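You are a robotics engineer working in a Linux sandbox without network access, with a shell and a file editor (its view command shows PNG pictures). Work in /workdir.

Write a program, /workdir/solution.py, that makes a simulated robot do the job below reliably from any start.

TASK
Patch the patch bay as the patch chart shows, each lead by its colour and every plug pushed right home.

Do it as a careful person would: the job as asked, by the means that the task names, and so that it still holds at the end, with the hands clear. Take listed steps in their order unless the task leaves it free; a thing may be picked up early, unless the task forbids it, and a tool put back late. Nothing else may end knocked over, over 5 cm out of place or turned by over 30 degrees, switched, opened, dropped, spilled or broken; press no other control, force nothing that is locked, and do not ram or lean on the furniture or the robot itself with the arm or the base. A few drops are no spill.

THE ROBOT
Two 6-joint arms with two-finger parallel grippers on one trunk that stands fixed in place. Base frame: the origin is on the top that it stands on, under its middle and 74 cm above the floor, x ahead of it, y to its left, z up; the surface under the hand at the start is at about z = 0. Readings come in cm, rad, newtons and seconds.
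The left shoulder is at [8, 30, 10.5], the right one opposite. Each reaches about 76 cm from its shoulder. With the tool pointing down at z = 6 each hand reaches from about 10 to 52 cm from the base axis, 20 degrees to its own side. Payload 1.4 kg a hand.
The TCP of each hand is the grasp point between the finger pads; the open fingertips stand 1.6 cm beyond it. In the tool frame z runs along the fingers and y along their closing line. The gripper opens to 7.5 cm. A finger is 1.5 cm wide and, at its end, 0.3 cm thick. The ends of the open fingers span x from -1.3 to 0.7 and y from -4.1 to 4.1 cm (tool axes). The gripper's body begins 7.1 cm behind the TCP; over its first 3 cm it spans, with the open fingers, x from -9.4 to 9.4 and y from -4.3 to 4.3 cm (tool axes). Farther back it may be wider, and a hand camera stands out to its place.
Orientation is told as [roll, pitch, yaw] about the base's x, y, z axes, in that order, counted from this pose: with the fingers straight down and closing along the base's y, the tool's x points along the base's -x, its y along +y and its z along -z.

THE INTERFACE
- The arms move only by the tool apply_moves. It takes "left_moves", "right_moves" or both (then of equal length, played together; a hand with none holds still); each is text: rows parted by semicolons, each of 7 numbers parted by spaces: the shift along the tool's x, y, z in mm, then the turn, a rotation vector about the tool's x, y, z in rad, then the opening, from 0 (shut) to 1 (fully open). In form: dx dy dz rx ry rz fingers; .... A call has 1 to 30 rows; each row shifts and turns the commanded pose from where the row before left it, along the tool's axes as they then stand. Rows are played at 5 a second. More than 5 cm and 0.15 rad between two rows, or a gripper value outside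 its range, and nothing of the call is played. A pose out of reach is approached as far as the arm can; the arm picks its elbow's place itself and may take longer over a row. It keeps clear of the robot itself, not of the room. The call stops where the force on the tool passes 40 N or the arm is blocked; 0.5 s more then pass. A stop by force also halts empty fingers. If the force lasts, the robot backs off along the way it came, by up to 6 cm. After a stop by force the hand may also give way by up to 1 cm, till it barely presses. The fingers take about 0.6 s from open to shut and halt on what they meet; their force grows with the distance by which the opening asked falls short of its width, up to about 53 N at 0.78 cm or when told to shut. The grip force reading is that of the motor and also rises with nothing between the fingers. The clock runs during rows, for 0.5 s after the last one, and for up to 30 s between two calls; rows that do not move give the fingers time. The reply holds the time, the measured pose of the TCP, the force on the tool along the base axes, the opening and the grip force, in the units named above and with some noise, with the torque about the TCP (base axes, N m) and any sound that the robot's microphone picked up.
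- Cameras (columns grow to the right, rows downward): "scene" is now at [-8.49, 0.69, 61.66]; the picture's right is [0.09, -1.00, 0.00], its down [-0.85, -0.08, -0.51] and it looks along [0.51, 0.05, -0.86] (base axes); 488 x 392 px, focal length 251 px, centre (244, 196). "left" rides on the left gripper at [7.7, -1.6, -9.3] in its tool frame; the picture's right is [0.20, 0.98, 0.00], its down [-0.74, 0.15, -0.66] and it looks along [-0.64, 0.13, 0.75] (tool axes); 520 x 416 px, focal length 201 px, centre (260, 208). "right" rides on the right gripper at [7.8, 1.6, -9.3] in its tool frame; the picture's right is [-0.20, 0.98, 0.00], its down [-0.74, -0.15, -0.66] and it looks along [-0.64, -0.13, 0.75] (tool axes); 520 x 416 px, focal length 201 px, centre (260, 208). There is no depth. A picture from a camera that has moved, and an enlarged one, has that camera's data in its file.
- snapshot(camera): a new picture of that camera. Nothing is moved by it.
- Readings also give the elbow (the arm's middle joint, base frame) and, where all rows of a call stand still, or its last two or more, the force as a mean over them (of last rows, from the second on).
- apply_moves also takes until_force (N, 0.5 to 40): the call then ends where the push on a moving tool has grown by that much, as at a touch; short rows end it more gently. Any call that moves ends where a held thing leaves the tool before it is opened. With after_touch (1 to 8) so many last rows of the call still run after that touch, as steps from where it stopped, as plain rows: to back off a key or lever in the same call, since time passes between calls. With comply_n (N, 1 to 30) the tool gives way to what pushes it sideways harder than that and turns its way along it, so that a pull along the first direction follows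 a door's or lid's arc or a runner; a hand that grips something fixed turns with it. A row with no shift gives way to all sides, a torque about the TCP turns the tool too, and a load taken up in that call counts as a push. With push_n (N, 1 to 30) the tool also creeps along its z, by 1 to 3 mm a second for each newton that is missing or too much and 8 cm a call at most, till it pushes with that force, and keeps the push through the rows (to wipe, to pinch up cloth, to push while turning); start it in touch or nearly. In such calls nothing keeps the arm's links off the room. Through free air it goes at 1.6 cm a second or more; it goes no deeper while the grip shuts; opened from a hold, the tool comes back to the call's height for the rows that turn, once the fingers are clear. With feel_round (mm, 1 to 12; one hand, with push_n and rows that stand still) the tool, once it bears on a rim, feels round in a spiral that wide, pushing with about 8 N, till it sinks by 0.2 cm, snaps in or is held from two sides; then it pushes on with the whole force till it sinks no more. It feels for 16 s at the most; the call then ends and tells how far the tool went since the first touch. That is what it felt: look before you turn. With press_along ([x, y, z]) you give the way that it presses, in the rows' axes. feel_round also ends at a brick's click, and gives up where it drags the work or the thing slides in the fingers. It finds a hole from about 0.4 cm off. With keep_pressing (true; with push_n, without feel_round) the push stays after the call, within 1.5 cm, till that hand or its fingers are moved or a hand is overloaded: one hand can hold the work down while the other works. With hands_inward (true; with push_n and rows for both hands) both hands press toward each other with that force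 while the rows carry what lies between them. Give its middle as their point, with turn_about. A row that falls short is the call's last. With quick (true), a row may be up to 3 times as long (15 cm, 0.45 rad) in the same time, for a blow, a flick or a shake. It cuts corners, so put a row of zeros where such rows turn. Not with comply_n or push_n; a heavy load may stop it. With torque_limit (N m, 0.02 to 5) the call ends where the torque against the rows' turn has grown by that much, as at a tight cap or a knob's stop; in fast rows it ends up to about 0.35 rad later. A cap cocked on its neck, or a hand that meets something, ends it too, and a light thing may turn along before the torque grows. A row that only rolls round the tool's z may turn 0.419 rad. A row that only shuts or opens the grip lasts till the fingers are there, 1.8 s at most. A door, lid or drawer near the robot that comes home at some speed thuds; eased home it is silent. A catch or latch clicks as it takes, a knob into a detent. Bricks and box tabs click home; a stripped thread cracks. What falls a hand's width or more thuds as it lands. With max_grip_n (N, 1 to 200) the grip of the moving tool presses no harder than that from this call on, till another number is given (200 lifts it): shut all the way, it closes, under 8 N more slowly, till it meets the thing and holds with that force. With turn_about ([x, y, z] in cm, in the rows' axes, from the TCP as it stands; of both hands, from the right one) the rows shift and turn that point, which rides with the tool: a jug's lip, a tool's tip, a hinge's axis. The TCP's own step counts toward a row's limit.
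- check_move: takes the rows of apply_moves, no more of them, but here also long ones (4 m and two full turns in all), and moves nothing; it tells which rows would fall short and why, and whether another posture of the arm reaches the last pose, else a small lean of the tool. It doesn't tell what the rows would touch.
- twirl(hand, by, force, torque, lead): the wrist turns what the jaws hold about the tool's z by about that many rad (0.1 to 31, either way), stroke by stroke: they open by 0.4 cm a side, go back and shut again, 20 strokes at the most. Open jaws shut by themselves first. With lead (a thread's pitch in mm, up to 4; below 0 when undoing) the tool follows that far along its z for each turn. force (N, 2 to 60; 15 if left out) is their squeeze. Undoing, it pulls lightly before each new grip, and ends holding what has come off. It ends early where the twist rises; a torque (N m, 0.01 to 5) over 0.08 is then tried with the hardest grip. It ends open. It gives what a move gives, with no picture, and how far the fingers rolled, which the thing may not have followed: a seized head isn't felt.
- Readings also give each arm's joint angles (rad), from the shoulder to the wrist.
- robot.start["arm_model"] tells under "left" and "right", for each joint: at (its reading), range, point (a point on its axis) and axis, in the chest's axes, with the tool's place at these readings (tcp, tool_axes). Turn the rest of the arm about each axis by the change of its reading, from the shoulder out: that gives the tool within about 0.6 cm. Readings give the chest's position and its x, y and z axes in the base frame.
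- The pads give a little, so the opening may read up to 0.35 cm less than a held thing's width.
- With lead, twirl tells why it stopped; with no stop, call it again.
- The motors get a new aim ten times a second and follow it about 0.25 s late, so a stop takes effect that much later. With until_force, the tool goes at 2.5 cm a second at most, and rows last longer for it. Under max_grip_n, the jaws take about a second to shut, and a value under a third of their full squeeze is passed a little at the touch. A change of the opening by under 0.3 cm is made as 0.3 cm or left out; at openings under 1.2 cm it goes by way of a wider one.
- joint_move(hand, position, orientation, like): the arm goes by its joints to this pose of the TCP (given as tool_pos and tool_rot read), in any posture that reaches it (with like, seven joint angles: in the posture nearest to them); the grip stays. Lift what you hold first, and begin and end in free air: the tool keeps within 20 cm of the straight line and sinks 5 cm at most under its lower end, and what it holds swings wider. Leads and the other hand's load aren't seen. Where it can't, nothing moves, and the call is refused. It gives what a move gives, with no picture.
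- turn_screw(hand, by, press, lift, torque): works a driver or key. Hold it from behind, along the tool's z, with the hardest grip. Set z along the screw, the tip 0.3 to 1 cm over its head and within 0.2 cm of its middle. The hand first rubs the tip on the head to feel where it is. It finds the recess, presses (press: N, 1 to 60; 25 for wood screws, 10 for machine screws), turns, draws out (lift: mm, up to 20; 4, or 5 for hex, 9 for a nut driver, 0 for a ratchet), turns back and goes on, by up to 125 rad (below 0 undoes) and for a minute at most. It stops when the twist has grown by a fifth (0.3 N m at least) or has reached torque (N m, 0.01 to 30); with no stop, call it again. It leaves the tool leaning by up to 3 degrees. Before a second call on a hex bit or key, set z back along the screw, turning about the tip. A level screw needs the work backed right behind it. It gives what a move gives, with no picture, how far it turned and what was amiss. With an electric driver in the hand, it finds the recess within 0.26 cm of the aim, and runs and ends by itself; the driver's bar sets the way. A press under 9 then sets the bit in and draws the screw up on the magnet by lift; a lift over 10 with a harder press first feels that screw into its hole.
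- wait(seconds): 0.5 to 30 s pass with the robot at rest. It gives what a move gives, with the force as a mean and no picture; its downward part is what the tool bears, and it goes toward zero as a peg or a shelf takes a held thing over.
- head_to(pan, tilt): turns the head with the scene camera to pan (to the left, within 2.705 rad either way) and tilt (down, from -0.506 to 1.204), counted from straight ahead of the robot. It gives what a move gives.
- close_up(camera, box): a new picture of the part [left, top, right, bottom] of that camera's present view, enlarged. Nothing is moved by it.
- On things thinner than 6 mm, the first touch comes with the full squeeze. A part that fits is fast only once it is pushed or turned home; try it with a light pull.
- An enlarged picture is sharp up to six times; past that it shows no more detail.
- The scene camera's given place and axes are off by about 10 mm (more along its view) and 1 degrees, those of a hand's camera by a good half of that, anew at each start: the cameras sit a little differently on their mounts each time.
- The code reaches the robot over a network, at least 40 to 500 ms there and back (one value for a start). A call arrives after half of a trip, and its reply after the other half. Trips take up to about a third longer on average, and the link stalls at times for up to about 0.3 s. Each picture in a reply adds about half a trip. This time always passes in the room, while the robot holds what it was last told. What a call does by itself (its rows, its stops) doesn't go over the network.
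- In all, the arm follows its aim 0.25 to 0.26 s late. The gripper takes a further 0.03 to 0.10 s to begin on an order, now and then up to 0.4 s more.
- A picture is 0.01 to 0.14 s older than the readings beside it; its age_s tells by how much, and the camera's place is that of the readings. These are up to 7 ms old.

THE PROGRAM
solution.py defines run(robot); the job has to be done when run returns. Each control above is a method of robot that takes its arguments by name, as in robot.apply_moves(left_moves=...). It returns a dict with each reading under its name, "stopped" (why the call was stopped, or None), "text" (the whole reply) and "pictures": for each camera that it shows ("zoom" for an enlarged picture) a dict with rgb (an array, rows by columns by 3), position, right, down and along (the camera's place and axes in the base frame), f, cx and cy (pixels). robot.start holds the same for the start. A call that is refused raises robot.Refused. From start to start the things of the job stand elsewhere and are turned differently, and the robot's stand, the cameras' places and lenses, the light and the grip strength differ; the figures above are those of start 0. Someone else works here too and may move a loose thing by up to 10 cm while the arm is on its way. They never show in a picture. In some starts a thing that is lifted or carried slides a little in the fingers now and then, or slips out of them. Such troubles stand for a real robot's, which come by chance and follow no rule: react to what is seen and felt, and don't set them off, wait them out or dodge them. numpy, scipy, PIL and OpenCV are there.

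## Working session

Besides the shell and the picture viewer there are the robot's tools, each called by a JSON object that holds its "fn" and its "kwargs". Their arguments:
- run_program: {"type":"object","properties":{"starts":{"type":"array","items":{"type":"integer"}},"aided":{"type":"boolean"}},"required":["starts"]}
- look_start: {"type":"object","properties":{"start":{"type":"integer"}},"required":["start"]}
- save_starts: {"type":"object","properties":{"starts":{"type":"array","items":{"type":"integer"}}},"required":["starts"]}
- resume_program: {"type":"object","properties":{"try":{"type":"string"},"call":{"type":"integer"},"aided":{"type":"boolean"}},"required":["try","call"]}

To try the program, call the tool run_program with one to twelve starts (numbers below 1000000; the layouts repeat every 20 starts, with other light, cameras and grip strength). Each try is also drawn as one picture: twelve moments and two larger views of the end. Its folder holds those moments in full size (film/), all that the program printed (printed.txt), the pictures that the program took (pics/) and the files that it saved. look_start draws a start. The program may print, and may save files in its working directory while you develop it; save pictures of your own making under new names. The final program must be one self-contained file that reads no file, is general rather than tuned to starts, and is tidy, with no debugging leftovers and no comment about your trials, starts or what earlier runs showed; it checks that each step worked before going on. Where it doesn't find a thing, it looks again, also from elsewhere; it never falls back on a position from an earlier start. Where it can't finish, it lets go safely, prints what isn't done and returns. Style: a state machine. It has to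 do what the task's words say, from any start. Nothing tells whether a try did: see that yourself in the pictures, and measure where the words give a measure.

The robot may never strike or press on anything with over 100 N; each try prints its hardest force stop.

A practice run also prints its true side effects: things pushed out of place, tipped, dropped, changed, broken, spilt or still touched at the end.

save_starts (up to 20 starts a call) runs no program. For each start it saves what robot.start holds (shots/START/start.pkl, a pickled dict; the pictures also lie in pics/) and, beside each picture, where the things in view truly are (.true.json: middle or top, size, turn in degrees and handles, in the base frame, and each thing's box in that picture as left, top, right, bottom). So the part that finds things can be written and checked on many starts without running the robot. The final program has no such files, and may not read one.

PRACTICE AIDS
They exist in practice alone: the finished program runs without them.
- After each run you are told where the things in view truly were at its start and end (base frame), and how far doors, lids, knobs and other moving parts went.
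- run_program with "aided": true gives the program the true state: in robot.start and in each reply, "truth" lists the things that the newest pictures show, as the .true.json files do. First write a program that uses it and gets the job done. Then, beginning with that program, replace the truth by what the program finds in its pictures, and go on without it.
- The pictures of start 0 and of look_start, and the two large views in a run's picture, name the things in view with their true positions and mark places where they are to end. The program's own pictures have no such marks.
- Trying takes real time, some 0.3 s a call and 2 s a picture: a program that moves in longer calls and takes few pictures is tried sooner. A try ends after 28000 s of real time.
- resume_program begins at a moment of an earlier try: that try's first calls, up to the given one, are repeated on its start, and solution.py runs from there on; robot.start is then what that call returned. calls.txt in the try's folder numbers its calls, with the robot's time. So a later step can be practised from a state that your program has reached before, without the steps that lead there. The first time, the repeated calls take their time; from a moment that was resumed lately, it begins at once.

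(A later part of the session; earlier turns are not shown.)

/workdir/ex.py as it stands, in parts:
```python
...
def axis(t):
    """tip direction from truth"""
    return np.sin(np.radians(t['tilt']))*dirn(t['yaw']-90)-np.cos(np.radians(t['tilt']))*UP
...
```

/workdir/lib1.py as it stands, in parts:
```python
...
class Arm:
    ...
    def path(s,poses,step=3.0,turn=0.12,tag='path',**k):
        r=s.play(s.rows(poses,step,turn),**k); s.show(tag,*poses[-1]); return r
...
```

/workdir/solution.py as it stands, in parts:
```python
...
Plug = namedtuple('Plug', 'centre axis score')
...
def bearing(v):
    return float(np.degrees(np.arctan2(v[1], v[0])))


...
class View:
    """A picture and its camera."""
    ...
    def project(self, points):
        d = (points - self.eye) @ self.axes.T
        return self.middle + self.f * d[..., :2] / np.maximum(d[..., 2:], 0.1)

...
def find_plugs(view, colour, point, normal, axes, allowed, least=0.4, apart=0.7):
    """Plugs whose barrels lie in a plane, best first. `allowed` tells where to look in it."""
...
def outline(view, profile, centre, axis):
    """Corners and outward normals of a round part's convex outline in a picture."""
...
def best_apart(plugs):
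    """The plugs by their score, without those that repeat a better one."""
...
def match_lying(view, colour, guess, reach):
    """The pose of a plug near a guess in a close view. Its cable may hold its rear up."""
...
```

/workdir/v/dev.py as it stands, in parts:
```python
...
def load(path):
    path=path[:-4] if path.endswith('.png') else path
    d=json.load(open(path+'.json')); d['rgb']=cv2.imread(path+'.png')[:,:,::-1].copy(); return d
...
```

```bash
cd /workdir && sed -n 225,534p src/g_plan.py
```

```text
        raise Setback(f'there is no clear way for the {arm.hand} arm')
    return ways[0]


def in_step(ways):
    """Ways for both hands, one of them held back so that they stay apart and don't strain the lead between them."""
    ways = {arm: [arm.pose, *poses] for arm, poses in ways.items()}
    figures = [[Figure(arm.side, pose, 1.3, arm.load) for pose in poses] for arm, poses in ways.items()]
    rears = [[rear(placed(arm.load, pose)) for pose in poses] for arm, poses in ways.items()]
    counts = np.array([len(poses) for poses in ways.values()])

    def beats(delay, slowed):
        """How far along its way each hand is after each row. The one that has less to go may be slowed to arrive last."""
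        delays = np.maximum([delay, -delay], 0)
        rows = (counts + delays).max()
        paces = (counts - 1) / (rows - 1 - delays) if slowed else 1
        return np.clip((np.arange(1, rows)[:, None] - delays) * paces, 0, counts - 1)

    def merit(timing):
        pairs = np.rint(beats(*timing)).astype(int)
        gap = min(figures[0][i].apart(figures[1][j]) for i, j in pairs)
        slack = TAUT - max(np.linalg.norm(rears[0][i] - rears[1][j]) for i, j in pairs)
        return min(gap, 3) + 0.5 * min(slack, 8) + 2 * min(gap, slack, 0.5) - 0.02 * abs(timing[0])

    best = beats(*max(itertools.product(range(1 - counts[0], counts[1]), (True, False)), key=merit))
    return {arm: [between(poses[int(k)], poses[int(np.ceil(k))], k % 1) for k in order]
            for (arm, poses), order in zip(ways.items(), best.T)}


def parked(side):
    """Where an arm is out of the scene camera's way. Its elbow then stands out behind, so it mustn't swing."""
    return Pose(np.array([26.0, 30.0 * side, 32.0]), tool_axes(0, 65))


def ready(side):
    """Where an arm goes into and out of its parked pose."""
    return Pose(np.array([29.0, 28.0 * side, 20.0]), tool_axes(0, 20))


def across_plug(plug, along, ahead, pitch, roll):
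    """The tool's pose with the fingertips just past a lying plug's axis, `along` cm from the barrel's middle.

    The camera is on the pin's side if `ahead` is 1, and on the cable's side if it is -1.
    """
    x = ahead * plug.axis
    z = unit(x * x[2] - UP)
    axes = turn(np.radians(roll) * x) @ np.column_stack([x, np.cross(z, x), z]) @ turn([0, -np.radians(pitch), 0])
    pose = Pose(plug.centre + along * plug.axis - 0.9 * axes[:, 2], axes)
    return shifted(pose, UP * max(-0.1 - lowest(moved_balls(finger_balls(0.6), pose)), 0))


def best_grasp(room, plug, sides, by_pin, least=0.2):
    """The best way to take a lying plug by its pin, or else by its barrel; None if there is none."""
    if by_pin:
        ways = itertools.product([PIN_GAP], [PIN_GRIP], [1], (0, 6, -6, -12), (0, 10, -10, 20, -20))
    else:
        ways = itertools.product((BARREL_GAP, TIGHT_GAP), [0.3], (1, -1), range(-30, 31, 15), (0, 17, -17))
    others, found = room.others(plug), []
    for whim, (gap, *way) in zip(room.whims, ways):
        pose = across_plug(plug, *way)
        above = shifted(pose, -2.5 * pose.R[:, 2])
        for side in sides:
            free = min(leeway(joints_for(side, pose)), leeway(joints_for(side, above)))
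            if free < 0.04:
                continue
            clear = min(room.clearance(side, pose, gap), room.clearance(side, above, gap) + 0.4, room.crowding(pose, gap, others) + 0.5)
            # The fingertips may graze the bay's wall to get in behind a barrel.
            if not by_pin and room.from_bay(pose.p) < 3:
                clear += 0.8
            if clear > least:
                cost = (0.03 * (abs(way[2]) + abs(way[3])) + 0.4 * (gap == TIGHT_GAP) - 4 * min(free, 0.25)
                        - 1.5 * min(clear, 1.6) + 0.02 * flat_distance(pose.p, SHOULDER * [1, side, 1]) + 0.5 * whim)
                # Fingers that lean over the barrel leave little room for those of the other hand.
                cost += 0.1 * by_pin * max(-way[2], 0)
                found.append(Grasp(cost, side, pose, gap))
    return min(found, key=lambda grasp: grasp.cost, default=None)


def way_out(room, side, start, held, catch):
    """Poses that draw all of a lead out from where it is caught under the bay.

    The pull is steep: that takes the bay's weight off the cable, where a flat one would drag the bay along.
    """
    plug, best = placed(held, start), (-np.inf, [start])
    for whim, (swing, rise) in zip(room.whims, itertools.product(range(-75, 76, 15), (0.8, 1.2, 1.8, 2.6))):
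        way = heading(bearing(plug.axis) + swing)
        outward = room.from_bay(catch + 5 * way + UP) - room.from_bay(catch + UP)
        path, end = [start], catch + (CABLE + 4) * unit(way + rise * UP)
        for pose in steps(start, shifted(start, end - plug.centre), 1.8, 1):
            pose = eased(side, Pose(pose.p, about_z(np.clip(swing, -5 * len(path), 5 * len(path))) @ start.R))
            if (leeway(joints_for(side, pose)) < 0.04 or pose.p[0] < 8
                    or room.clearance(side, pose, 1.3, held) < min(0.4 * len(path), 1.5)):
                break
            path.append(pose)
        merit = np.linalg.norm(path[-1].p - catch) - 0.02 * abs(swing) - abs(rise - 1.5) + 0.8 * outward + 3 * whim
        best = max(best, (merit, path), key=lambda item: item[0])
    return best[1]


def resting_pose(room, side, pose, held, pickers, anchor, reach):
    """Where a hand can lay its plug down so that one of the pickers can take its pin; None if nowhere."""
    now = placed(held, pose)
    others = room.others(now)
    spots = np.mgrid[16:42:2.0, -36:37:2.0, 0.7:1].reshape(3, -1).T
    costs = 0.1 * np.linalg.norm(spots - now.centre, axis=1) + room.awkwardness(spots, others) + room.whims[:len(spots)]
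    costs += 0.8 * np.maximum(np.linalg.norm((spots - anchor)[:, :2], axis=1) - reach, 0)
    turns = sorted(range(-170, 180, 20), key=abs)
    ways = sorted((cost + 0.008 * abs(a), k, a) for k, cost in enumerate(costs) if cost < costs.min() + 6 for a in turns)
    slope = np.degrees(np.arctan2(held.axis[2], abs(held.axis[0]))) * np.sign(held.axis[0])
    for _, k, angle in ways[:3000]:
        lying = Plug(spots[k], heading(bearing(now.axis) + angle), 1.0)
        pick = across_plug(lying, PIN_GRIP, 1, 0, 0)
        if not any(leeway(joints_for(s, pick)) > 0.2 and room.clearance(s, pick, PIN_GAP, alone=True) > 3 for s in pickers):
            continue
        for pitch in sorted(range(-30, 31, 10), key=lambda a: abs(a + slope))[:3]:
            axes = tool_axes(bearing(-np.sign(held.axis[0]) * lying.axis), pitch)
            lay = Pose(lying.centre - axes @ held.centre, axes)
            lay = shifted(lay, UP * (0.25 - lowest(moved_balls(np.vstack([finger_balls(1.3), plug_balls(held)]), lay))))
            if (min(leeway(joints_for(side, shifted(lay, UP * z))) for z in (0, 2.5)) > 0.06
                    and room.clearance(side, lay, BARREL_GAP, held) > 1 and room.crowding(lay, BARREL_GAP, others) > 0.5):
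                return lay
    return None


def barrel_hold(plug, yaw, angle=HOLD_ANGLE):
    """The pose in which a hand that comes along a bearing holds an upright plug for plugging it in."""
    level = unit(heading(yaw) - plug.axis * (heading(yaw) @ plug.axis))
    cos, sin = np.cos(np.radians(angle)), np.sin(np.radians(angle))
    x, z = sin * plug.axis - cos * level, cos * plug.axis + sin * level
    axes = np.column_stack([x, np.cross(z, x), z])
    return Pose(plug.centre - axes @ HOLD, axes)


def stand_off(hold, distance):
    """A pose from which the open fingers come sideways onto an upright barrel."""
    return shifted(hold, distance * hold.R @ unit([0.77, 0, -0.64]))


def backed_off(pose):
    return shifted(pose, pose.R @ [1.0, 0, -7.0])


def meeting(room, side, held, end, tethered, discord):
    """Where a hand that holds a pin offers the plug, and along which bearings the other hand tries to take it.

    The cable, whose other plug is at `end`, should neither be slack enough to loop round nor lean toward the taker.
    By the taker's readings the plug will be off by `discord`.
    """
    lean = np.degrees(np.arctan2(held.axis[2], held.axis[0]))
    places = itertools.product(range(14, 31, 2), range(-15, 16, 3), (12, 13.5, 15, 17, 19), (0, -12, 12), (85, 70, 55))
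    ways = []
    for whim, (x, y, z, swing, across) in zip(room.whims, places):
        place, yaw = np.array([x, y, z], float), swing + across * side
        distance, from_bay = flat_distance(place, end), room.from_bay(place * [1, 1, 0])
        cost = (0.3 * z + 0.06 * abs(x - 21) + 0.04 * abs(swing) + 0.02 * (85 - across) + whim
                + 1.8 * max(0.42 - heading(yaw) @ heading(bearing(end - place)), 0))
        if tethered:
            cost += 0.5 * max(distance - TETHER + 3, 0) + 0.1 * max(TETHER - 6 - distance, 0) + 0.02 * abs(y) + 0.12 * max(4 - from_bay, 0)
        else:
            cost += 0.15 * max(SPAN - distance, 0) + 0.03 * abs(y - 6 * side) + 0.2 * max(9 - from_bay, 0)
        ways.append((cost, place, swing, yaw + side * np.array([0, 15, 30 if across < 80 else -15])))
    for _, place, swing, yaws in sorted(ways, key=lambda way: way[0]):
        give = Pose(place, tool_axes(swing - 90 * side, 75 - lean))
        hold = shifted(barrel_hold(placed(held, give), yaws[0]), discord)
        poses = [(side, give), (side, backed_off(give)), (-side, hold), (-side, stand_off(hold, 5))]
        if all(leeway(joints_for(s, pose)) > 0.15 and room.clearance(s, pose, LOOKING_GAP, alone=True) > 1.8 for s, pose in poses):
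            return Meeting(give, yaws)
    raise Setback('there is no room to hand the plug over')


def laying_stops(room, arm, spot, away, pickers):
    """Poses in which a hand hangs its lead `away` from a spot, has let it down, and has dragged it there; and their cost."""
    def fits(pose, least=1.8):
        return leeway(joints_for(arm.side, pose)) > 0.05 * least and room.clearance(arm.side, pose, 1.3, arm.load) > least

    def poses(place, yaws, pitches):
        turns = (tool_axes(-arm.side * yaw, pitch) for pitch in pitches for yaw in yaws)
        return filter(fits, (Pose(place - axes @ HOLD, axes) for axes in turns))

    def cost(end):
        """A cable that leans toward its loose plug lets that lie flat; but the other hand needs room there."""
        figure = Figure(arm.side, end, 1.3, arm.load)
        return placed(arm.load, end).axis @ away + 0.4 * max(2.5 - min(figure.apart(picker) for picker in pickers), 0)

    for hang in itertools.islice(poses(spot * [1, 1, 0] + DRAG * away + HANG_Z * UP, (70, 85, 55), (50, 60)), 1):
        lows = list(poses(spot + 0.45 * DRAG * away, (30, 55, 80), (15, 30)))
        for end in sorted(poses(spot, (15, 40, 65, 90), (0, 15, 30, 45)), key=cost)[:2] if lows else ():
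            low = min(lows, key=lambda pose: sum(np.sum(rotvec(pose.R.T @ other.R) ** 2) for other in (hang, end)))
            if all(fits(pose, 0.8) for a, b in ((hang, low), (low, end)) for pose in sweep(arm.side, a, b)[::-2]):
                return cost(end), (hang, low, end)
    return np.inf, None


def drawing_way(room, arm, others, last):
    """Where a hand goes to lay its lead out for the other hand, and the axes of the laid lead.

    `last` is how the loose plug lay in those axes the last time, if at all: a lead keeps its bend.
    """
    side, grid = arm.side, np.mgrid[12:33:2.0, -27:28:3.0, 45:136:15].reshape(3, -1).T
    spots, aways = grid * [1, 1, 0] + BARREL_RADIUS * UP, heading(-side * grid[:, 2])
    hoisted = np.linspace(arm.pose.p * [1, 1, 0] + UP, spots + DRAG * aways, 8)
    dragged = room.from_bay(np.linspace(hoisted[-1], spots, 12)).min(axis=0)
    landings = SCATTER + (SPAN, 0, 0) if last is None else 0.5 * SCATTER + (*last.centre[:2], bearing(last.axis))
    ends = [spots + along * aways + across * np.cross(UP, aways) for along, across, _ in landings]
    costs = (SCATTER_WEIGHTS @ [room.awkwardness(places, others) for places in ends] + 0.1 * np.maximum(12 - room.from_bay(ends[0]), 0)
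             + 0.5 * np.maximum(4.5 - np.minimum(room.from_bay(hoisted[2:]).min(axis=0), dragged), 0) + 0.01 * np.abs(grid[:, 2] - 90)
             + 0.03 * np.linalg.norm(hoisted[-1] - hoisted[0], axis=1) + room.whims[:len(spots)])
    best = (np.inf,)
    for k in [k for k in np.argsort(costs) if dragged[k] > 1.5 and flat_distance(ends[0][k], SHOULDER * [1, -side, 1]) < 48]:
        if costs[k] > best[0]:
            break
        picks = [across_plug(Plug(places[k], about_z(swing) @ aways[k], 0.0), PIN_GRIP, 1, 0, 0) for places, swing in zip(ends, landings[:, 2])]
        eases = np.array([min(12 * leeway(joints_for(-side, pick)), room.clearance(-side, pick, PIN_GAP, alone=True)) for pick in picks])
        costs[k] += (6 if last is None else 12) * SCATTER_WEIGHTS @ ramp(eases, 1.2, -1.2)
        if costs[k] < best[0] and eases[0] > (-0.6 if last is None else 0.8):
            cost, stops = laying_stops(room, arm, spots[k] + 6.4 * UP, aways[k], [Figure(-side, pick, PIN_GAP) for pick in picks])
            best = min(best, (costs[k] + cost, stops, Pose(spots[k], about_z(bearing(aways[k])))), key=lambda way: way[0])
    return best[1:]


def leaning_pose(room, arm, away):
    """Where a hand that has laid its lead out leans back, to uncover a loose plug that lies right by it."""
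    for pitch, swing in itertools.product((62, 54, 45), (0, 15, -15, 30, -30)):
        pose = Pose(shifted(arm.pose, 1.5 * UP).p, tool_axes(bearing(away) + swing, pitch))
        if all(leeway(joints_for(arm.side, other)) > 0.06 and room.clearance(arm.side, other, 1.3, arm.load) > 1.2
               for other in sweep(arm.side, arm.pose, pose)):
            return pose
    return arm.pose


def clamping_way(room, side, plug, away):
    """How a hand gets hold, anyhow, of a plug that lies right by the other one, which it leans `away` from."""
    ahead, other, grasps = 1 if plug.axis @ away > 0 else -1, room.figure(-side), []
    for whim, (gap, swing, pitch) in zip(room.whims, itertools.product((6.5, 4.2), (0, 20, -20, 40, -40), (5, 15, 25, 35))):
        pose = across_plug(Plug(plug.centre + (1.6 + 1.2 * ahead) * plug.axis, about_z(swing) @ plug.axis, 0.0), 0, ahead, pitch, 0)
        clear = min(min(room.clearance(side, stop, gap, alone=True), Figure(side, stop, gap).apart(other) + 1,
                        12 * leeway(joints_for(side, stop)) - 0.5) for stop in (pose, backed_off(pose)))
        if clear > 0:
            grasps.append(Grasp(0.025 * abs(swing) - 0.3 * gap - min(clear, 2) + whim, side, pose, gap))
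    if not grasps:
        raise Setback('the loose plug is too near the other hand')
    return min(grasps, key=lambda grasp: grasp.cost)


def stretching_way(room, grasp, plug, away):
    """Poses in which a hand that has got hold of that plug has pulled its lead straight, and has eased off again."""
    def clearance(pose):
        return min(room.clearance(grasp.side, pose, 1.3) + 1, 12 * leeway(joints_for(grasp.side, pose)))

    held, holder, ways = within(plug, grasp.pose), room.arms[-grasp.side].pose.p * [1, 1, 0] + BARREL_RADIUS * UP, []
    for distance, slant, swing in itertools.product((TAUT - 2.5, TAUT - 5, TAUT - 8), range(-40, 41, 10), (0, 25, -25, 50, -50)):
        spots = holder + np.outer([distance, CRAMPED + 1], about_z(slant) @ away)
        axes = about_z(bearing(away) + slant + swing - bearing(-plug.axis if held.axis[0] < 0 else plug.axis)) @ grasp.pose.R
        cost = room.awkwardness(spots, room.others(plug)).mean() + 0.02 * (abs(slant) + abs(swing)) - 0.6 * distance
        ways.append((cost, [Pose(spot + lift * UP - axes @ held.centre, axes) for spot, lift in zip(spots, (1.0, 0.3))]))
    for _, (far, back) in sorted(ways, key=lambda way: way[0]):
        if min(clearance(pose) for pose in (*steps(grasp.pose, far, 3, 0.2), back)) > 0.5:
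            return far, back
    raise Setback('there is no room to stretch the lead')


def waiting_pose(room, arm, poses):
    """Where a hand waits with a lead's second pin while the other takes the first plug to these poses."""
    other = room.arms[-arm.side]
    figures = [Figure(other.side, pose, LETTING_GAP, other.load) for pose in poses]
    rears = np.array([rear(placed(other.load, pose)) for pose in poses])
    ways = [(0.0, arm.pose)]
    for angle, distance, z, pitch in itertools.product(range(75, 181, 15), range(14, 31, 2), (12, 15, 18), (0, 25, 50)):
        place = rears[-1] * [1, 1, 0] + distance * heading(arm.side * angle) + z * UP
        ways.append((0.015 * abs(angle - 120) + 0.01 * abs(pitch - 25) + 0.1 * abs(z - 13),
                     Pose(place, tool_axes(arm.side * (angle - 180), pitch))))
    spans = [np.linalg.norm(rear(placed(arm.load, pose)) - rears, axis=1).max() for _, pose in ways]
    for k in np.argsort([cost + 0.25 * abs(span - TETHER + 2) for (cost, _), span in zip(ways, spans)]):
        pose = ways[k][1]
        if (spans[k] < TETHER + 2 and leeway(joints_for(arm.side, pose)) > 0.1
                and room.clearance(arm.side, pose, PIN_GAP, arm.load, 6.0, alone=True) > 2
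                and all(figure.apart(Figure(arm.side, pose, PIN_GAP, arm.load)) > 3 for figure in figures)):
            return pose
    raise Setback('there is no room for both hands')


def over_jack(panel, jack, held, yaw, height):
    """The tool's pose that has the held plug square to the panel, its tip at a height over a jack."""
    level = unit(UP - held.axis * held.axis[2])
    across = heading(yaw) @ panel.R.T
    axes = (np.column_stack([-panel.R[:, 2], across, np.cross(across, panel.R[:, 2])])
            @ np.array([held.axis, level, np.cross(held.axis, level)]))
    return Pose(panel.p + panel.R @ (JACKS[jack] + height * UP) - axes @ (held.centre + TIP * held.axis), axes)


def plugging_way(room, arm, jack, held=HELD):
    """How well a hand reaches and sees a jack, and the bearing, counted on the bay, along which it does."""
    mouth = room.mouth(jack)
    empty = np.array([room.mouth(other) for other in np.ndindex(2, 6) if other not in room.seated])

    def merit(yaw):
        home, over, high = (over_jack(room.bay, jack, held, yaw, height) for height in (-PIN_LENGTH, 0.7, 4.0))
        frees, q = np.array([leeway(joints_for(arm.side, pose)) for pose in (home, over, high)]), joints_for(arm.side, home)
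        pushing = Figure(arm.side, pose_at(arm.side, q + arm.give(q, -PUSHES[-1] * UP)), 1.3)
        view = arm.lens.placed(over)
        sight = np.linspace(mouth, view.eye, 12)[2:8]
        unhidden = min((flat_distance(point, room.mouth(other)) for point in sight for other in room.seated), default=2.0)
        return (10 * min(frees.min(), 0.35) + 3 * min(frees[0], 0.5) - 8 * np.sum(frees < 0.04) + min(pushing.from_trunk(), 1.5)
                + 2 * min(room.clearance(arm.side, home, LETTING_GAP, alone=True), 1.2)
                + 0.25 * min(view.shows(empty, 20).sum(), 7) + 1.5 * min(unhidden, 1.6) - 0.01 * abs(yaw + 15 * arm.side)
                + 0.7 * room.whims[yaw])

    return max((merit(yaw), yaw) for yaw in range(-55, 56, 5))
```

```bash
cd /workdir && cat src/a_head.py; sed -n 60,200p src/h_eyes.py
```

```text
"""Patches a patch bay as its chart shows.

One hand, the giver, picks a lying plug by its pin and stands it up. The other, the taker, takes it by
the barrel, finds the jack with its own camera and rocks the plug in under a firm push until it snaps
home. Meanwhile the giver holds the lead's second plug, so that it can't swing out of reach.
Lengths are in cm, in the robot's base frame unless a name says otherwise.
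"""
import contextlib
import copy
import enum
import functools
import itertools
import re
from collections import Counter, namedtuple

import cv2
import numpy as np
from scipy.optimize import least_squares
from scipy.signal import detrend
from scipy.spatial.transform import Rotation

UP = np.array([0.0, 0.0, 1.0])

# A plug: a pin, then a barrel. It is told by the barrel's middle and the direction of the pin.
PIN_LENGTH, PIN_RADIUS = 3.0, 0.32
BARREL_HALF, BARREL_RADIUS = 1.6, 0.7
TIP = BARREL_HALF + PIN_LENGTH
# Their profiles, as (place along the axis, radius).
BARREL = [(-BARREL_HALF, 0.54), (0.18 - BARREL_HALF, BARREL_RADIUS), (BARREL_HALF - 0.02, BARREL_RADIUS)]
PIN = [(BARREL_HALF, PIN_RADIUS), (TIP - 0.14, PIN_RADIUS), (TIP, 0.2)]
Plug = namedtuple('Plug', 'centre axis score')

# The bay, in its own axes: x to the back, y to the left, z up, from the middle of the panel.
PANEL_Z = 5.8
BAY_HALF = np.array([6.7, 13.8])
JACKS = np.array([[[x, 10.0 - 4.0 * column, 0.0] for column in range(6)] for x in (2.5, -2.5)])
Pose = namedtuple('Pose', 'p R')


def unit(v):
    v = np.asarray(v, float)
    return v / np.linalg.norm(v, axis=-1, keepdims=True)


def turn(rotvec):
    return Rotation.from_rotvec(rotvec).as_matrix()


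def rotvec(matrix):
    return Rotation.from_matrix(matrix).as_rotvec()


def turn_onto(a, b):
    """The smallest rotation that takes the unit vector a to b."""
    w = np.cross(a, b)
    return turn(w * np.arctan2(np.linalg.norm(w), a @ b) / max(np.linalg.norm(w), 1e-9))


def heading(degrees):
    a = np.radians(degrees)
    return np.stack([np.cos(a), np.sin(a), 0 * a], -1)


def bearing(v):
    return float(np.degrees(np.arctan2(v[1], v[0])))


def about_z(degrees):
    return turn(np.radians(degrees) * UP)


def flat_distance(a, b):
    return float(np.hypot(a[0] - b[0], a[1] - b[1]))


def rear(plug):
    return plug.centre - BARREL_HALF * plug.axis


def ramp(x, low, high):
    return np.clip((x - low) / (high - low), 0, 1)


    def read_chart(self):
        """The chart, and the pose of its board, which leans back."""
        middle = chart_middle(self.lens)
        for half in (70, 95, 55):
            view = self.look(pixels=[middle + [15, 0]], margin=np.array([half, 1]))
            found = read_chart(view)
            if found:
                dots = view.on_plane(found[1][1], DOTS_Z * UP)
                return found[0], Pose(dots.mean(axis=0), about_z(bearing(dots[0] - dots[-1]) - 90) @ turn([0, BOARD_LEAN, 0]))
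        raise Setback("the chart can't be read")


def lying_plugs(view, room, colour, near=None, reach=np.inf):
    """Plugs of a colour that lie on the table, in a view."""
    def hidden(points):
        """Whether the line of sight to these points passes through a hand that holds a plug, a plugged-in plug or the bay."""
        behind, sights = np.zeros(len(points), bool), unit(points - view.eye)
        for side, arm in room.arms.items():
            if arm.load is not None:
                for ball in np.vstack([room.figure(side).body, plug_balls(placed(arm.load, arm.pose))[3:] + [0, 0, 0, 1.2]]):
                    behind |= np.linalg.norm(np.cross(sights, ball[:3] - view.eye), axis=1) < 0.9 * ball[3]
        for z in (*np.arange(1.0, 11.1), PANEL_Z):
            on_way = points + (view.eye - points) * ((z - points[:, 2:]) / (view.eye[2] - points[:, 2:]))
            behind |= (z <= PANEL_Z) & (room.from_bay(on_way * [1, 1, 0] + UP) < -0.6)
            for jack, plugged in room.seated.items():
                if plugged == colour and z > PANEL_Z:
                    behind |= np.linalg.norm((on_way - room.mouth(jack))[:, :2], axis=1) < 1.4
        return behind

    def allowed(points):
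        fits = (room.from_bay(points) > -0.05) & (points[:, 0] > 4) & (points[:, 0] < 54)
        return fits & (np.linalg.norm((points - middle)[:, :2], axis=1) < reach) & ~hidden(points)

    middle = np.array([*(room.bay.p if near is None else near)[:2], BARREL_RADIUS])
    return best_apart(find_plugs(view, colour, middle, UP, ALL_ROUND, allowed))


def best_apart(plugs):
    """The plugs by their score, without those that repeat a better one."""
    kept = []
    for plug in sorted(plugs, key=lambda plug: -plug.score):
        if all(flat_distance(plug.centre, other.centre) > 1.3 for other in kept):
            kept.append(plug)
    return kept


def calibrate(arm):
    """Finds where the hand's camera really sits, by where it shows the fingertips at two openings."""
    views, tips = [], []
    for gap in (STROKE, 2.5):
        arm.grip(gap)
        views.append(arm.look([FINGER_TIP * [1, 0, 1]], 5.0))
        tips.append([FINGER_TIP * [1, y, 1] + [0, y * arm.gap / 2, 0] for y in (-1, 1)])
    down = unit(views[0].project(FINGER_TIP - [0.5, 0, 1]) - views[0].project(FINGER_TIP))
    seen = [(view, tip, pixel) for view, other, pair in zip(views, views[::-1], tips)
            for tip, pixel in zip(pair, finger_tips(view, other, down))]
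    mark(views[1], 'fingers', points=[p for _, _, p in seen])  #DBG
    if len(seen) < 4:
        return False
    fit = least_squares(lambda x: np.concatenate([view.project(tip - x) - pixel for view, tip, pixel in seen]),
                        np.zeros(3), loss='soft_l1')
    note('mount', arm.hand, fit.x, fit.fun)  #DBG
    if np.abs(fit.fun).max() > 5 or np.linalg.norm(fit.x) > 2.5:
        return False
    arm.mount = arm.mount + fit.x
    return True


def rest_height(axes):
    """How high the barrel's middle is when a plug with that axis rests on its barrel or on its tip."""
    return np.maximum(BARREL_RADIUS + BARREL_HALF * np.abs(axes[..., 2]), PIN_RADIUS - TIP * axes[..., 2])


def match_lying(view, colour, guess, reach):
    """The pose of a plug near a guess in a close view. Its cable may hold its rear up."""
    def unlikely(centres, axes):
        return 0.02 * (centres[:, 2] - rest_height(axes)) ** 2 + 0.05 * np.abs(axes[:, 2]) + 0.2 * np.maximum(axes[:, 2], 0)

    level = fan(heading(bearing(guess.axis)), UP, np.arange(-42, 43, 6))
    found = find_plugs(view, colour, guess.centre, UP, np.vstack([level, unit(level - 0.35 * UP), -level]),
                       lambda points: np.linalg.norm(points - guess.centre, axis=1) < reach, 0.15, 0.3)
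    like, fits = view.likeness(colour), []
    for rough, slope, ahead, lift in itertools.product(found[:2], (0, 0.2, 0.5), (0, 0.5), (-0.3, 0.7)):
        axis = unit(heading(bearing(rough.axis)) - slope * UP)
        centre = view.on_plane(view.project(rough.centre + ahead * rough.axis), UP * (rest_height(axis) + lift))
        if rough.score > 0.6 * found[0].score:
            fits.append(match_plug(view, like, Plug(centre, axis, 0.0), unlikely))
    best = max(fits, key=lambda plug: plug.score - 0.03 * flat_distance(plug.centre, guess.centre), default=None)
    if best is not None and colour == 'white':
        backward = (unit(heading(bearing(-best.axis)) - slope * UP) for slope in (0, 0.25, 0.5))
        best = max([best, *(match_plug(view, like, Plug(best.centre, axis, 0.0), unlikely) for axis in backward)],
                   key=lambda plug: plug.score + 0.15 * (gleam(view, plug) - gleam(view, plug._replace(axis=-plug.axis))))
    note('lying', [round(p.score, 2) for p in fits], best and (best.centre, best.axis))  #DBG
    mark(view, 'lying', [best] if best else [], guess=guess, colour=colour)  #DBG
    if best is None or best.score < 0.4:
        return None
    return best._replace(centre=np.array([*best.centre[:2], rest_height(best.axis)]))


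def sight_lying(arm, colour, guess):
    """A lying plug's pose from a hand's close look."""
    expected = within(guess, arm.pose)
    return match_lying(arm.look([expected.centre + 0.8 * expected.axis], 4.4).placed(arm.pose), colour, guess, 2.4)


def match_offered(view, colour, guess, reach):
    """The pose of an upright plug within `reach` of a guess, in a close view; None if none shows clearly."""
    def unlikely(centres, axes):
        """How the plug leans toward the camera is left for last, as it shows least."""
        return 0.04 * np.sum((centres - guess.centre) ** 2, axis=1) / reach ** 2 + 1 - axes @ guess.axis + 1.5 * ((axes - guess.axis) @ sight) ** 2

    like, sight = view.likeness(colour, upright=True), unit(guess.centre - view.eye)
    aside = unit(np.cross(sight, guess.axis))
    grid = np.mgrid[-reach:reach:0.15, -reach:reach:0.3, -12:13:6].reshape(3, -1).T
    centres, axes = guess.centre + grid[:, :2] @ [aside, np.cross(aside, sight)], fan(guess.axis, sight, grid[:, 2])
    logs = cv2.GaussianBlur(view.logs, (0, 0), 0.09 * view.f / np.linalg.norm(guess.centre - view.eye))
    worths = contour_worths(view, like, logs, centres, axes, 0.18) - unlikely(centres, axes)
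    starts, fits = [], []
    for k in np.argsort(-worths):
        if len(starts) < 4 and all(np.linalg.norm(centres[k] - other.centre) > 0.7 for other in starts):
            starts.append(Plug(centres[k], axes[k], 0.0))
    for start in starts:
        rough = match_plug(view, like, start, unlikely)
        fit = fit_plug(view, like, rough, (0.8, 0.03), (0.2, 0.12, 0.08))
        fits.append(fit._replace(score=0.7 * rough.score + 0.3 * fit.score))
    best = max(fits, key=lambda plug: plug.score)
    leans = fit_leans(view, like, best, fan(best.axis, aside, np.arange(-28, 29, 7)))
    plug = max(leans, key=lambda plug: plug.score - 0.2 * np.linalg.norm(plug.axis - guess.axis))
    note('sight', [round(p.score, 2) for p in fits], plug.centre - guess.centre, plug.axis, [round(100 * p.score) for p in leans])  #DBG
    mark(view, 'offer', [plug], guess=guess, colour=colour, reach=reach)  #DBG
    return plug if best.score > 0.63 else None


def sight_offered(arm, colour, guess, reach):
    """The pose of the plug that the other hand holds up, from a hand's close look."""
    expected = within(guess, arm.pose)
    view = arm.look([expected.centre + 1.2 * expected.axis], reach + 3.0)
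    return match_offered(view.placed(arm.pose), colour, guess, reach)


class Held:
```

```bash
cd /workdir && cat src/x_debug.py; sed -n 1,99p src/b_view.py; ls runs/045_start108 | head -30; ls runs/045_start108/pics | head; grep -n "stretch\|clamp\|drawn" runs/045_start1*/log.txt runs/045_start2*/log.txt | cut -c1-230; ls runs/045*/m*clamp*
```

```text
import os, pickle
np.set_printoptions(precision=2, suppress=True, linewidth=250)
_LOG = None
_N = [0]
def _fmt(x):
    if isinstance(x, (float, np.floating)): return '%.2f' % x
    if isinstance(x, (tuple, list)): return '(' + ' '.join(_fmt(y) for y in x) + ')'
    return str(x)
def note(*a):
    global _LOG
    if _LOG is None: _LOG = open('log.txt', 'w')
    _LOG.write(' '.join(_fmt(x) for x in a) + '\n'); _LOG.flush()
def note_move(arm, r):
    ex = [l[:160] for l in r['text'].split('\n') if not l.startswith(('clock', 'left_', 'right_', 'chest', 'head', 'left joints', 'right joints'))]
    note('  mv', '%.1f' % r['clock'], arm.hand[0], arm.pose.p, 'lag', arm.aim.p - arm.pose.p, 'F', np.round(r[arm.hand + '_force']).astype(int), 'gap', arm.gap, *ex)
def mark(view, tag, plugs=(), panel=None, mouth=None, points=(), whole=False, **extra):
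    im = np.clip(view.rgb[:, :, ::-1] * 1.35, 0, 255).astype(np.uint8).copy(); col = (255, 255, 0)
    ip = lambda p: tuple(int(np.clip(round(x * 16), -1e6, 1e6)) for x in p)
    for p in plugs:
        for pr in (BARREL, PIN):
            c, _ = outline(view, pr, p.centre, p.axis); cv2.polylines(im, [np.round(c * 16).astype(np.int32)], True, col, 1, cv2.LINE_AA, 4)
    if panel is not None:
        for j in JACKS.reshape(-1, 3):
            c = view.project(panel.p + (j + 0.33 * heading(np.arange(0, 360, 30))) @ panel.R.T)
            cv2.polylines(im, [np.round(np.clip(c, -9999, 9999) * 16).astype(np.int32)], True, (255, 0, 255), 1, cv2.LINE_AA, 4)
    for p in points: cv2.circle(im, ip(p), 40, col, 1, cv2.LINE_AA, 4)
    _N[0] += 1
    plain = lambda x: [plain(y) for y in x] if isinstance(x, (list, tuple)) else x
    pickle.dump(dict(rgb=view.rgb.astype(np.uint8), position=view.eye, right=view.axes[0], down=view.axes[1], along=view.axes[2], f=view.f, cx=view.middle[0] + 0.5, cy=view.middle[1] + 0.5,
                     tone=log_colours(view.rgb[:9, :9])[2, 2] - view.logs[2, 2], plugs=plain(plugs), panel=plain(panel), **{k: plain(v) for k, v in extra.items()}), open('m%03d_%s.pkl' % (_N[0], tag), 'wb'))
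    cv2.imwrite('m%03d_%s.jpg' % (_N[0], tag), im, [cv2.IMWRITE_JPEG_QUALITY, 88]); note('  pic', _N[0], tag)
# ---------------------------------------------------------------- pictures

# Colours as (log R/G, log B/G), counted from neutral grey.
HUES = {'red': (1.2, -0.19), 'blue': (-0.41, 0.61), 'yellow': (0.19, -1.54), 'green': (-0.76, -0.65)}
WOOD = np.array([0.11, -0.22])
COLOURS = (*HUES, 'white')


def log_colours(rgb, blur=0.8):
    return np.log(cv2.GaussianBlur(np.asarray(rgb, np.float32), (0, 0), blur) + 6)


def chroma(logs):
    return logs[..., [0, 2]] - logs[..., [1]]


def sample(image, uv):
    """Values of an image at pixel positions; those of its border beyond it."""
    points = np.asarray(uv, np.float32).reshape(-1, 2)
    count = len(points)
    points = np.resize(points, (-(-count // 512), 512, 2))
    values = cv2.remap(image, points, None, cv2.INTER_LINEAR, borderMode=cv2.BORDER_REPLICATE)
    return values.reshape(-1, *image.shape[2:])[:count].reshape(np.shape(uv)[:-1] + image.shape[2:])


class View:
    """A picture and its camera."""

    def __init__(self, picture, tone=0.0):
        self.rgb = np.asarray(picture['rgb'], np.float32)
        self.eye = np.array(picture['position'], float)
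        self.axes = np.array([picture['right'], picture['down'], picture['along']], float)
        self.f = picture['f']
        self.middle = np.array([picture['cx'], picture['cy']]) - 0.5
        self.size = np.array(self.rgb.shape[1::-1])
        self.logs = (log_colours(self.rgb) - tone).astype(np.float32)
        self.grey = self.logs.mean(axis=2)

    def move(self, shift, rotation=np.eye(3), about=None):
        """Corrects the camera's pose."""
        about = self.eye if about is None else about
        self.eye = about + rotation @ (self.eye - about) + shift
        self.axes = self.axes @ rotation.T
        return self

    def within(self, pose):
        """The same view, told in the axes of a pose."""
        return copy.copy(self).move(-pose.p).move(0, pose.R.T, np.zeros(3))

    def placed(self, pose):
        """A view that is told in a pose's axes, in the base frame."""
        return copy.copy(self).move(pose.p, pose.R, np.zeros(3))

    def project(self, points):
        d = (points - self.eye) @ self.axes.T
        return self.middle + self.f * d[..., :2] / np.maximum(d[..., 2:], 0.1)

    def shows(self, points, margin=0):
        uv = self.project(points)
        return np.all((uv >= margin) & (uv <= self.size - 1 - margin), axis=-1)

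    def rays(self, uv):
        xy = (np.asarray(uv, float) - self.middle) / self.f
        return unit(xy @ self.axes[:2] + self.axes[2])

    def on_plane(self, uv, point, normal=UP):
        rays = self.rays(uv)
        return self.eye + rays * ((point - self.eye) @ normal / (rays @ normal))[..., None]

    def likeness(self, colour, upright=False):
        """How much each pixel looks like a lead of that colour, from 0 to 1."""
        c = chroma(self.logs)
        if colour == 'white' and upright:
            # The side of an upright plug is lit from the table and takes on its hue.
            return (ramp(np.linalg.norm(c - 0.7 * WOOD, axis=2), 0.3, 0.2) * ramp(self.grey, -1.25, -0.8)).astype(np.float32)
        if colour == 'white':
            # Shade is lit from the table, and makes both the wood and a white thing warmer.
            towards_grey = 1 - c @ WOOD / (WOOD @ WOOD) + 0.5 * np.clip(-self.grey, 0, 1.2)
            like = ramp(towards_grey, 0.3, 0.65) * ramp(np.linalg.norm(c, axis=2), 0.36, 0.24)
            around = cv2.blur(self.grey, (int(self.f / 5) + 1,) * 2)
            lit = np.maximum(ramp(self.grey, -1.15, -0.8), ramp(self.grey - around, -0.1, 0.15) * ramp(self.grey, -1.5, -1.1))
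            return (like * lit).astype(np.float32)
        hue = np.array(HUES[colour])
        along = c @ hue / (hue @ hue)
        across = np.abs(c @ [-hue[1], hue[0]]) / (hue @ hue)
        low = 0.4 if colour == 'yellow' else 0.3
        return (ramp(along, low, low + 0.22) * ramp(across / np.maximum(along, 0.1), 0.5, 0.3)).astype(np.float32)


def white_balance(picture):
    """The log colour of a grey as bright as the table, from a picture that shows the table."""
    view = View(picture)
    spots = np.mgrid[12:42:0.5, -36:36:0.5, 0:1].reshape(3, -1).T
    logs = sample(view.logs, view.project(spots[view.shows(spots)]))
    logs = logs[(np.linalg.norm(chroma(logs) - [0.2, -0.4], axis=1) < 0.22) & (logs[:, 1] > np.median(logs[:, 1]) - 0.3)]
    red, blue = np.median(chroma(logs), axis=0) - WOOD
    return np.median(logs[:, 1]) + np.array([red, 0, blue])


calls.txt
film
film.png
log.txt
m001_fingers.jpg
m001_fingers.pkl
m002_fingers.jpg
m002_fingers.pkl
m003_bay.jpg
m003_bay.pkl
m004_survey.jpg
m004_survey.pkl
m005_survey.jpg
m005_survey.pkl
m006_hover.jpg
m006_hover.pkl
m007_lying.jpg
m007_lying.pkl
m008_bay.jpg
m008_bay.pkl
m009_survey.jpg
m009_survey.pkl
m010_survey.jpg
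m010_survey.pkl
m011_hover.jpg
m011_hover.pkl
m012_lying.jpg
m012_lying.pkl
m013_offer.jpg
m013_offer.pkl
000_left.json
000_left.png
000_right.json
000_right.png
000_scene.json
000_scene.png
005_zoom.json
005_zoom.png
007_zoom.json
007_zoom.png
runs/045_start108/log.txt:178:drawn [ 6.45 11.12  0.  ] 7 [6.88 6.45 0.  ]
runs/045_start108/log.txt:183:drawn [ 6.9  11.02 -0.  ] 0 [ 6.98  6.9  -0.  ]
runs/045_start108/log.txt:185:stretch 6.50 [26.73 -1.26  1.52] [ 0.2   0.54 -0.82] [ 24.67 -17.97   2.52] [23.19 -9.6   1.82] [ 0.1   0.56 -0.82] clear 0.53
runs/045_start108/log.txt:187:  pic 34 clamp
runs/045_start108/log.txt:208:drawn [0. 0. 0.] 0 [ 6.98  6.9  -0.  ]
runs/045_start108/log.txt:213:drawn [0. 0. 0.] 0 [ 6.98  6.9  -0.  ]
runs/045_start108/log.txt:215:stretch 6.50 [23.06  3.65  1.57] [-0.21  0.37 -0.91] [ 25.93 -15.14   2.57] [21.68 -7.78  1.87] [-0.21  0.37 -0.91] clear 0.69
runs/045_start108/log.txt:217:  pic 39 clamp
runs/045_start108/log.txt:238:drawn [ 3.38 10.66  0.  ] -22 [7.34 3.38 0.  ]
runs/045_start108/log.txt:243:drawn [ 3.66 10.55  0.  ] -30 [7.45 3.66 0.  ]
runs/045_start108/log.txt:245:stretch 6.50 [22.07  4.8   1.57] [ 0.21  0.37 -0.91] [ 20.07 -12.42   2.57] [20.07 -3.92  1.87] [ 0.    0.42 -0.91] clear -0.01
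runs/045_start108/log.txt:247:  pic 44 clamp
runs/045_start108/log.txt:269:drawn [ 3.88 -2.26 -0.  ] 23 [ 9.71  7.54 -0.  ]
runs/045_start108/log.txt:348:drawn [-1.42 17.28 -0.  ] 255 [ 0.72 -1.42 -0.  ]
runs/045_start108/log.txt:353:drawn [-1.55 17.26 -0.  ] 255 [ 0.74 -1.55 -0.  ]
runs/045_start108/log.txt:370:drawn [-2.67 -0.31  0.  ] -338 [ 0.35 -4.21  0.  ]
runs/045_start108/log.txt:375:drawn [-2.32  2.11  0.  ] 0 [-1.9  -3.24 -0.  ]
runs/045_start108/log.txt:393:drawn [ 1.16 -2.46  0.  ] -345 [ 0.78 -2.76  0.  ]
runs/045_start108/log.txt:398:drawn [ 1.03 -0.81  0.  ] -8 [-0.85 -2.46 -0.  ]
runs/045_start108/log.txt:416:drawn [-0.28 -0.49  0.  ] 15 [-0.36 -2.74  0.  ]
runs/045_start108/log.txt:421:drawn [-0.91 -0.43  0.  ] 22 [-0.42 -3.37 -0.  ]
runs/045_start128/log.txt:122:drawn [-2.54  8.17  0.  ] -22 [ 9.83 -2.54  0.  ]
runs/045_start136/log.txt:74:drawn [ 2.83 -9.28  0.  ] 30 [26.23  5.14  0.  ]
runs/045_start148/log.txt:73:drawn [ -3.14 -15.54   0.  ] 68 [2.46 3.14 0.  ]
runs/045_start148/log.txt:78:drawn [ -1.63 -16.81   0.  ] 68 [1.19 1.63 0.  ]
runs/045_start148/log.txt:96:drawn [-1.85 -0.88  0.  ] -38 [0.31 3.48 0.  ]
runs/045_start148/log.txt:101:drawn [-0.28 -0.43 -0.  ] 22 [ 0.76  1.92 -0.  ]
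runs/045_start148/log.txt:118:drawn [-1.31 -0.43  0.  ] -60 [0.33 3.23 0.  ]
runs/045_start148/log.txt:123:drawn [-0.62 -0.02  0.  ] -8 [0.74 2.54 0.  ]
runs/045_start148/log.txt:140:drawn [-1.4  -1.37  0.  ] 315 [-0.23  4.25  0.  ]
runs/045_start148/log.txt:145:drawn [-0.47 -0.37  0.  ] 7 [0.5  3.08 0.  ]
runs/045_start148/log.txt:162:drawn [-0.26 -0.29  0.  ] -60 [0.21 3.34 0.  ]
runs/045_start148/log.txt:167:drawn [1.17 0.33 0.  ] 0 [0.83 1.91 0.  ]
runs/045_start148/log.txt:239:drawn [  7.74 -14.05  -0.  ] -90 [ 2.42 -3.84 -0.  ]
runs/045_start148/log.txt:244:drawn [  7.02 -14.51   0.  ] -90 [ 2.17 -3.03  0.  ]
runs/045_start148/log.txt:261:drawn [0. 0. 0.] 0 [ 2.17 -3.03  0.  ]
runs/045_start148/log.txt:266:drawn [-0.79 -0.64 -0.  ] 0 [ 1.76 -2.1  -0.  ]
runs/045_start148/log.txt:283:drawn [0. 0. 0.] 0 [ 1.76 -2.1  -0.  ]
runs/045_start148/log.txt:288:drawn [0.69 0.05 0.  ] -7 [ 1.63 -2.78 -0.  ]
runs/045_start148/log.txt:305:drawn [0. 0. 0.] 0 [ 1.63 -2.78 -0.  ]
runs/045_start148/log.txt:310:drawn [-0.14 -0.49  0.  ] -7 [ 1.19 -2.51  0.  ]
runs/045_start148/log.txt:327:drawn [0. 0. 0.] 0 [ 1.19 -2.51  0.  ]
runs/045_start148/log.txt:332:drawn [-0.14  0.52  0.  ] 7 [ 1.73 -2.51  0.  ]
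runs/045_start148/log.txt:400:drawn [  7.2  -12.96   0.  ] -83 [ 3.62 -3.6   0.  ]
runs/045_start148/log.txt:405:drawn [  7.05 -13.46   0.  ] -75 [ 3.17 -3.32  0.  ]
runs/045_start148/log.txt:423:drawn [0. 0. 0.] 0 [ 3.17 -3.32  0.  ]
runs/045_start148/log.txt:428:drawn [-1.58 -0.13  0.  ] -7 [ 3.04 -1.75  0.  ]
runs/045_start148/log.txt:445:drawn [0. 0. 0.] 0 [ 3.04 -1.75  0.  ]
runs/045_start148/log.txt:450:drawn [ 0.38 -1.    0.  ] -7 [ 2.04 -2.13  0.  ]
runs/045_start168/log.txt:100:drawn [ 2.54 11.63  0.  ] -8 [6.37 2.54 0.  ]
runs/045_start168/log.txt:105:drawn [ 2.94 11.66  0.  ] -8 [6.34 2.94 0.  ]
runs/045_start168/log.txt:107:stretch 6.50 [20.53  5.51  1.57] [ 0.06  0.42 -0.91] [ 18.02 -12.48   2.57] [18.02 -3.98  1.87] [-0.    0.42 -0.91] clear 1.18
runs/045_start168/log.txt:109:  pic 22 clamp
runs/045_start168/log.txt:132:drawn [0. 0. 0.] 0 [6.34 2.94 0.  ]
runs/045_start168/log.txt:137:drawn [-5.38  0.57 -0.  ] -30 [ 5.78 -2.44  0.  ]
runs/045_start168/log.txt:154:drawn [ 4.41 -0.79 -0.  ] 30 [ 5.39  2.03 -0.  ]
runs/045_start168/log.txt:159:drawn [ 3.56 -1.34  0.  ] 15 [6.15 1.35 0.  ]
runs/045_start168/log.txt:161:stretch 6.50 [21.89  3.12  1.57] [ 0.13  0.4  -0.91] [ 17.31 -15.47   2.57] [19.51 -7.26  1.87] [-0.04  0.42 -0.91] clear 0.67
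runs/045_start168/log.txt:163:  pic 31 clamp
runs/045_start168/log.txt:168:  pic 32 stretched
runs/045_start168/log.txt:175:drawn [4.33 6.35 0.  ] 8 [9.36 3.05 0.  ]
runs/045_start168/log.txt:194:drawn [0.55 0.94 0.  ] 7 [8.59 3.83 0.  ]
runs/045_start168/log.txt:199:drawn [0.55 0.94 0.  ] 7 [8.59 3.83 0.  ]
runs/045_start168/log.txt:201:stretch 6.50 [21.51 -1.06  1.57] [-0.21  0.37 -0.91] [ 21.03 -17.95   2.57] [18.83 -9.74  1.87] [-0.11  0.41 -0.91] clear 2.87
runs/045_start168/log.txt:203:  pic 39 clamp
runs/045_start168/log.txt:226:drawn [ 0.2  -0.28  0.  ] 0 [8.91 3.95 0.  ]
runs/045_start168/log.txt:310:drawn [-2.64 19.75  0.  ] 0 [-1.75 -2.64  0.  ]
runs/045_start168/log.txt:315:drawn [-2.38 19.8  -0.  ] -15 [-1.8  -2.38 -0.  ]
runs/045_start168/log.txt:333:drawn [ 1.08 -5.89  0.  ] 38 [ 4.17 -2.86  0.  ]
runs/045_start168/log.txt:338:drawn [ 0.33 -1.9   0.  ] 15 [ 0.12 -2.56  0.  ]
runs/045_start168/log.txt:356:drawn [ 1.12 -2.97  0.  ] 22 [ 3.25 -3.08  0.  ]
runs/045_start168/log.txt:361:drawn [ 1.24 -2.97 -0.  ] 22 [ 3.31 -2.97 -0.  ]
runs/045_start168/log.txt:378:drawn [0.41 1.21 0.  ] 0 [ 2.03 -2.88  0.  ]
runs/045_start168/log.txt:383:drawn [1.32 2.28 0.  ] -7 [ 0.76 -2.28  0.  ]
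runs/045_start188/log.txt:77:drawn [  4.42 -10.39   0.  ] -37 [ 7.61 -4.42  0.  ]
runs/045_start188/log.txt:82:drawn [  4.28 -11.26   0.  ] -37 [ 6.74 -4.28  0.  ]
runs/045_start188/log.txt:84:stretch 6.50 [ 26.05 -14.81   1.57] [-0.08 -0.25 -0.97] [19.44  3.21  2.57] [19.44 -5.29  1.87] [ 0.09 -0.24 -0.97] clear 1.02
runs/045_start188/log.txt:86:  pic 18 clamp
runs/045_start188/log.txt:91:  pic 19 stretched
runs/045_start188/log.txt:98:drawn [ 4.76 -4.63  0.  ] 30 [11.06 -4.28  0.  ]
runs/045_start208/log.txt:122:drawn [-3.69  7.88  0.  ] -30 [10.12 -3.69  0.  ]
runs/045_start208/log.txt:147:drawn [3.11 0.38 0.  ] -15 [ 7.56 -1.93  0.  ]
runs/045_start208/log.txt:152:drawn [2.38 0.2  0.  ] -23 [ 7.74 -2.65  0.  ]
runs/045_start208/log.txt:154:stretch 6.50 [17.21 -1.06  1.57] [ 0.18  0.38 -0.91] [ 22.35 -19.45   2.57] [ 22.35 -10.95   1.87] [-0.14  0.4  -0.91] clear 2.46
runs/045_start208/log.txt:156:  pic 30 clamp
runs/045_start208/log.txt:161:  pic 31 stretched
runs/045_start208/log.txt:168:drawn [2.28 2.62 0.  ] -8 [14.17  2.5   0.  ]
runs/045_start108/m034_clamp.jpg
runs/045_start108/m034_clamp.pkl
runs/045_start108/m039_clamp.jpg
runs/045_start108/m039_clamp.pkl
runs/045_start108/m044_clamp.jpg
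runs/045_start108/m044_clamp.pkl
runs/045_start168/m022_clamp.jpg
runs/045_start168/m022_clamp.pkl
runs/045_start168/m031_clamp.jpg
runs/045_start168/m031_clamp.pkl
runs/045_start168/m039_clamp.jpg
runs/045_start168/m039_clamp.pkl
runs/045_start188/m018_clamp.jpg
runs/045_start188/m018_clamp.pkl
runs/045_start208/m030_clamp.jpg
runs/045_start208/m030_clamp.pkl
```

```bash
cd /workdir && cat > v/t70.py <<'E'
import sys, glob, pickle, os
sys.path.insert(0,'/workdir'); os.chdir('/tmp')
import solution as S, numpy as np, cv2
S.note=lambda *a:None
S.mark=lambda *a,**k:None
tiles=[]
for f in sorted(glob.glob('/workdir/runs/045*/m*clamp.pkl')):
    d=pickle.load(open(f,'rb')); v=S.View(d,d['tone']); g=S.Plug(*d['plugs'][0])
    found=S.best_apart(S.find_plugs(v,'red',g.centre*[1,1,0]+0.7*S.UP,S.UP,S.ALL_ROUND,lambda p:np.linalg.norm((p-g.centre)[:,:2],axis=1)<6))
    m=S.match_lying(v,'red',g,4.0)
    print(f[14:], 'guess',round(g.score,2),round(S.bearing(g.axis)),[((p.centre-g.centre).round(1).tolist(),round(S.bearing(p.axis)),round(p.score,2)) for p in found[:3]], m and ((m.centre-g.centre).round(1),m.axis.round(2),round(m.score,2)))
    im=np.clip(v.rgb[:,:,::-1]*1.35,0,255).astype(np.uint8).copy()
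    c=v.project(g.centre); im=cv2.resize(im,None,fx=3,fy=3,interpolation=cv2.INTER_CUBIC)
    for p,col in [(g,(255,255,0))]+[(p,(0,255,0)) for p in found[:1]]+([(m,(255,0,255))] if m else []):
        for pr in (S.BARREL,S.PIN):
            cc,_=S.outline(v,pr,p.centre,p.axis); cv2.polylines(im,[np.round((cc+0.5)*3-0.5).astype(np.int32)],True,col,1,cv2.LINE_AA)
    x,y=(c*3).astype(int); im=cv2.copyMakeBorder(im,300,300,300,300,0)
    tiles.append(im[y+50:y+550,x+70:x+530])
cv2.imwrite('/workdir/v/a.png',np.vstack([np.hstack(tiles[:4]),np.hstack(tiles[4:8])]))
E
rm -f v/a.png; python3 v/t70.py
```

```text
045_start108/m034_clamp.pkl guess 0.95 -90 [] None
045_start108/m039_clamp.pkl guess 0.0 -60 [([-3.4, 4.1, 0.0], -60, 0.98)] (array([-2.1,  1.9,  0.3]), array([ 0.47, -0.87, -0.16]), 0.75)
045_start108/m044_clamp.pkl guess 0.91 -120 [([-0.2, 6.0, -0.0], -120, 0.59)] (array([-1.6,  3.3,  1.7]), array([-0.29, -0.84, -0.45]), 0.81)
045_start168/m022_clamp.pkl guess 0.89 -98 [([-1.9, 5.5, -0.0], -83, 0.43)] None
045_start168/m031_clamp.pkl guess 0.95 -128 [([-0.7, 5.8, -0.0], -112, 0.51)] None
045_start168/m039_clamp.pkl guess 0.66 -60 [([-3.0, 5.1, -0.0], -53, 0.99)] (array([-2. ,  3.2,  0.6]), array([ 0.59, -0.77, -0.22]), 0.79)
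045_start188/m018_clamp.pkl guess 0.96 53 [([-0.2, -1.2, -0.0], 53, 0.95)] (array([-0.4, -1.7,  0.1]), array([ 0.62,  0.78, -0.06]), 0.83)
045_start208/m030_clamp.pkl guess 0.91 -135 [([-0.3, 5.2, -0.0], -128, 0.54)] (array([-1.6,  2.2,  2.5]), array([-0.4 , -0.67, -0.62]), 0.76)
```

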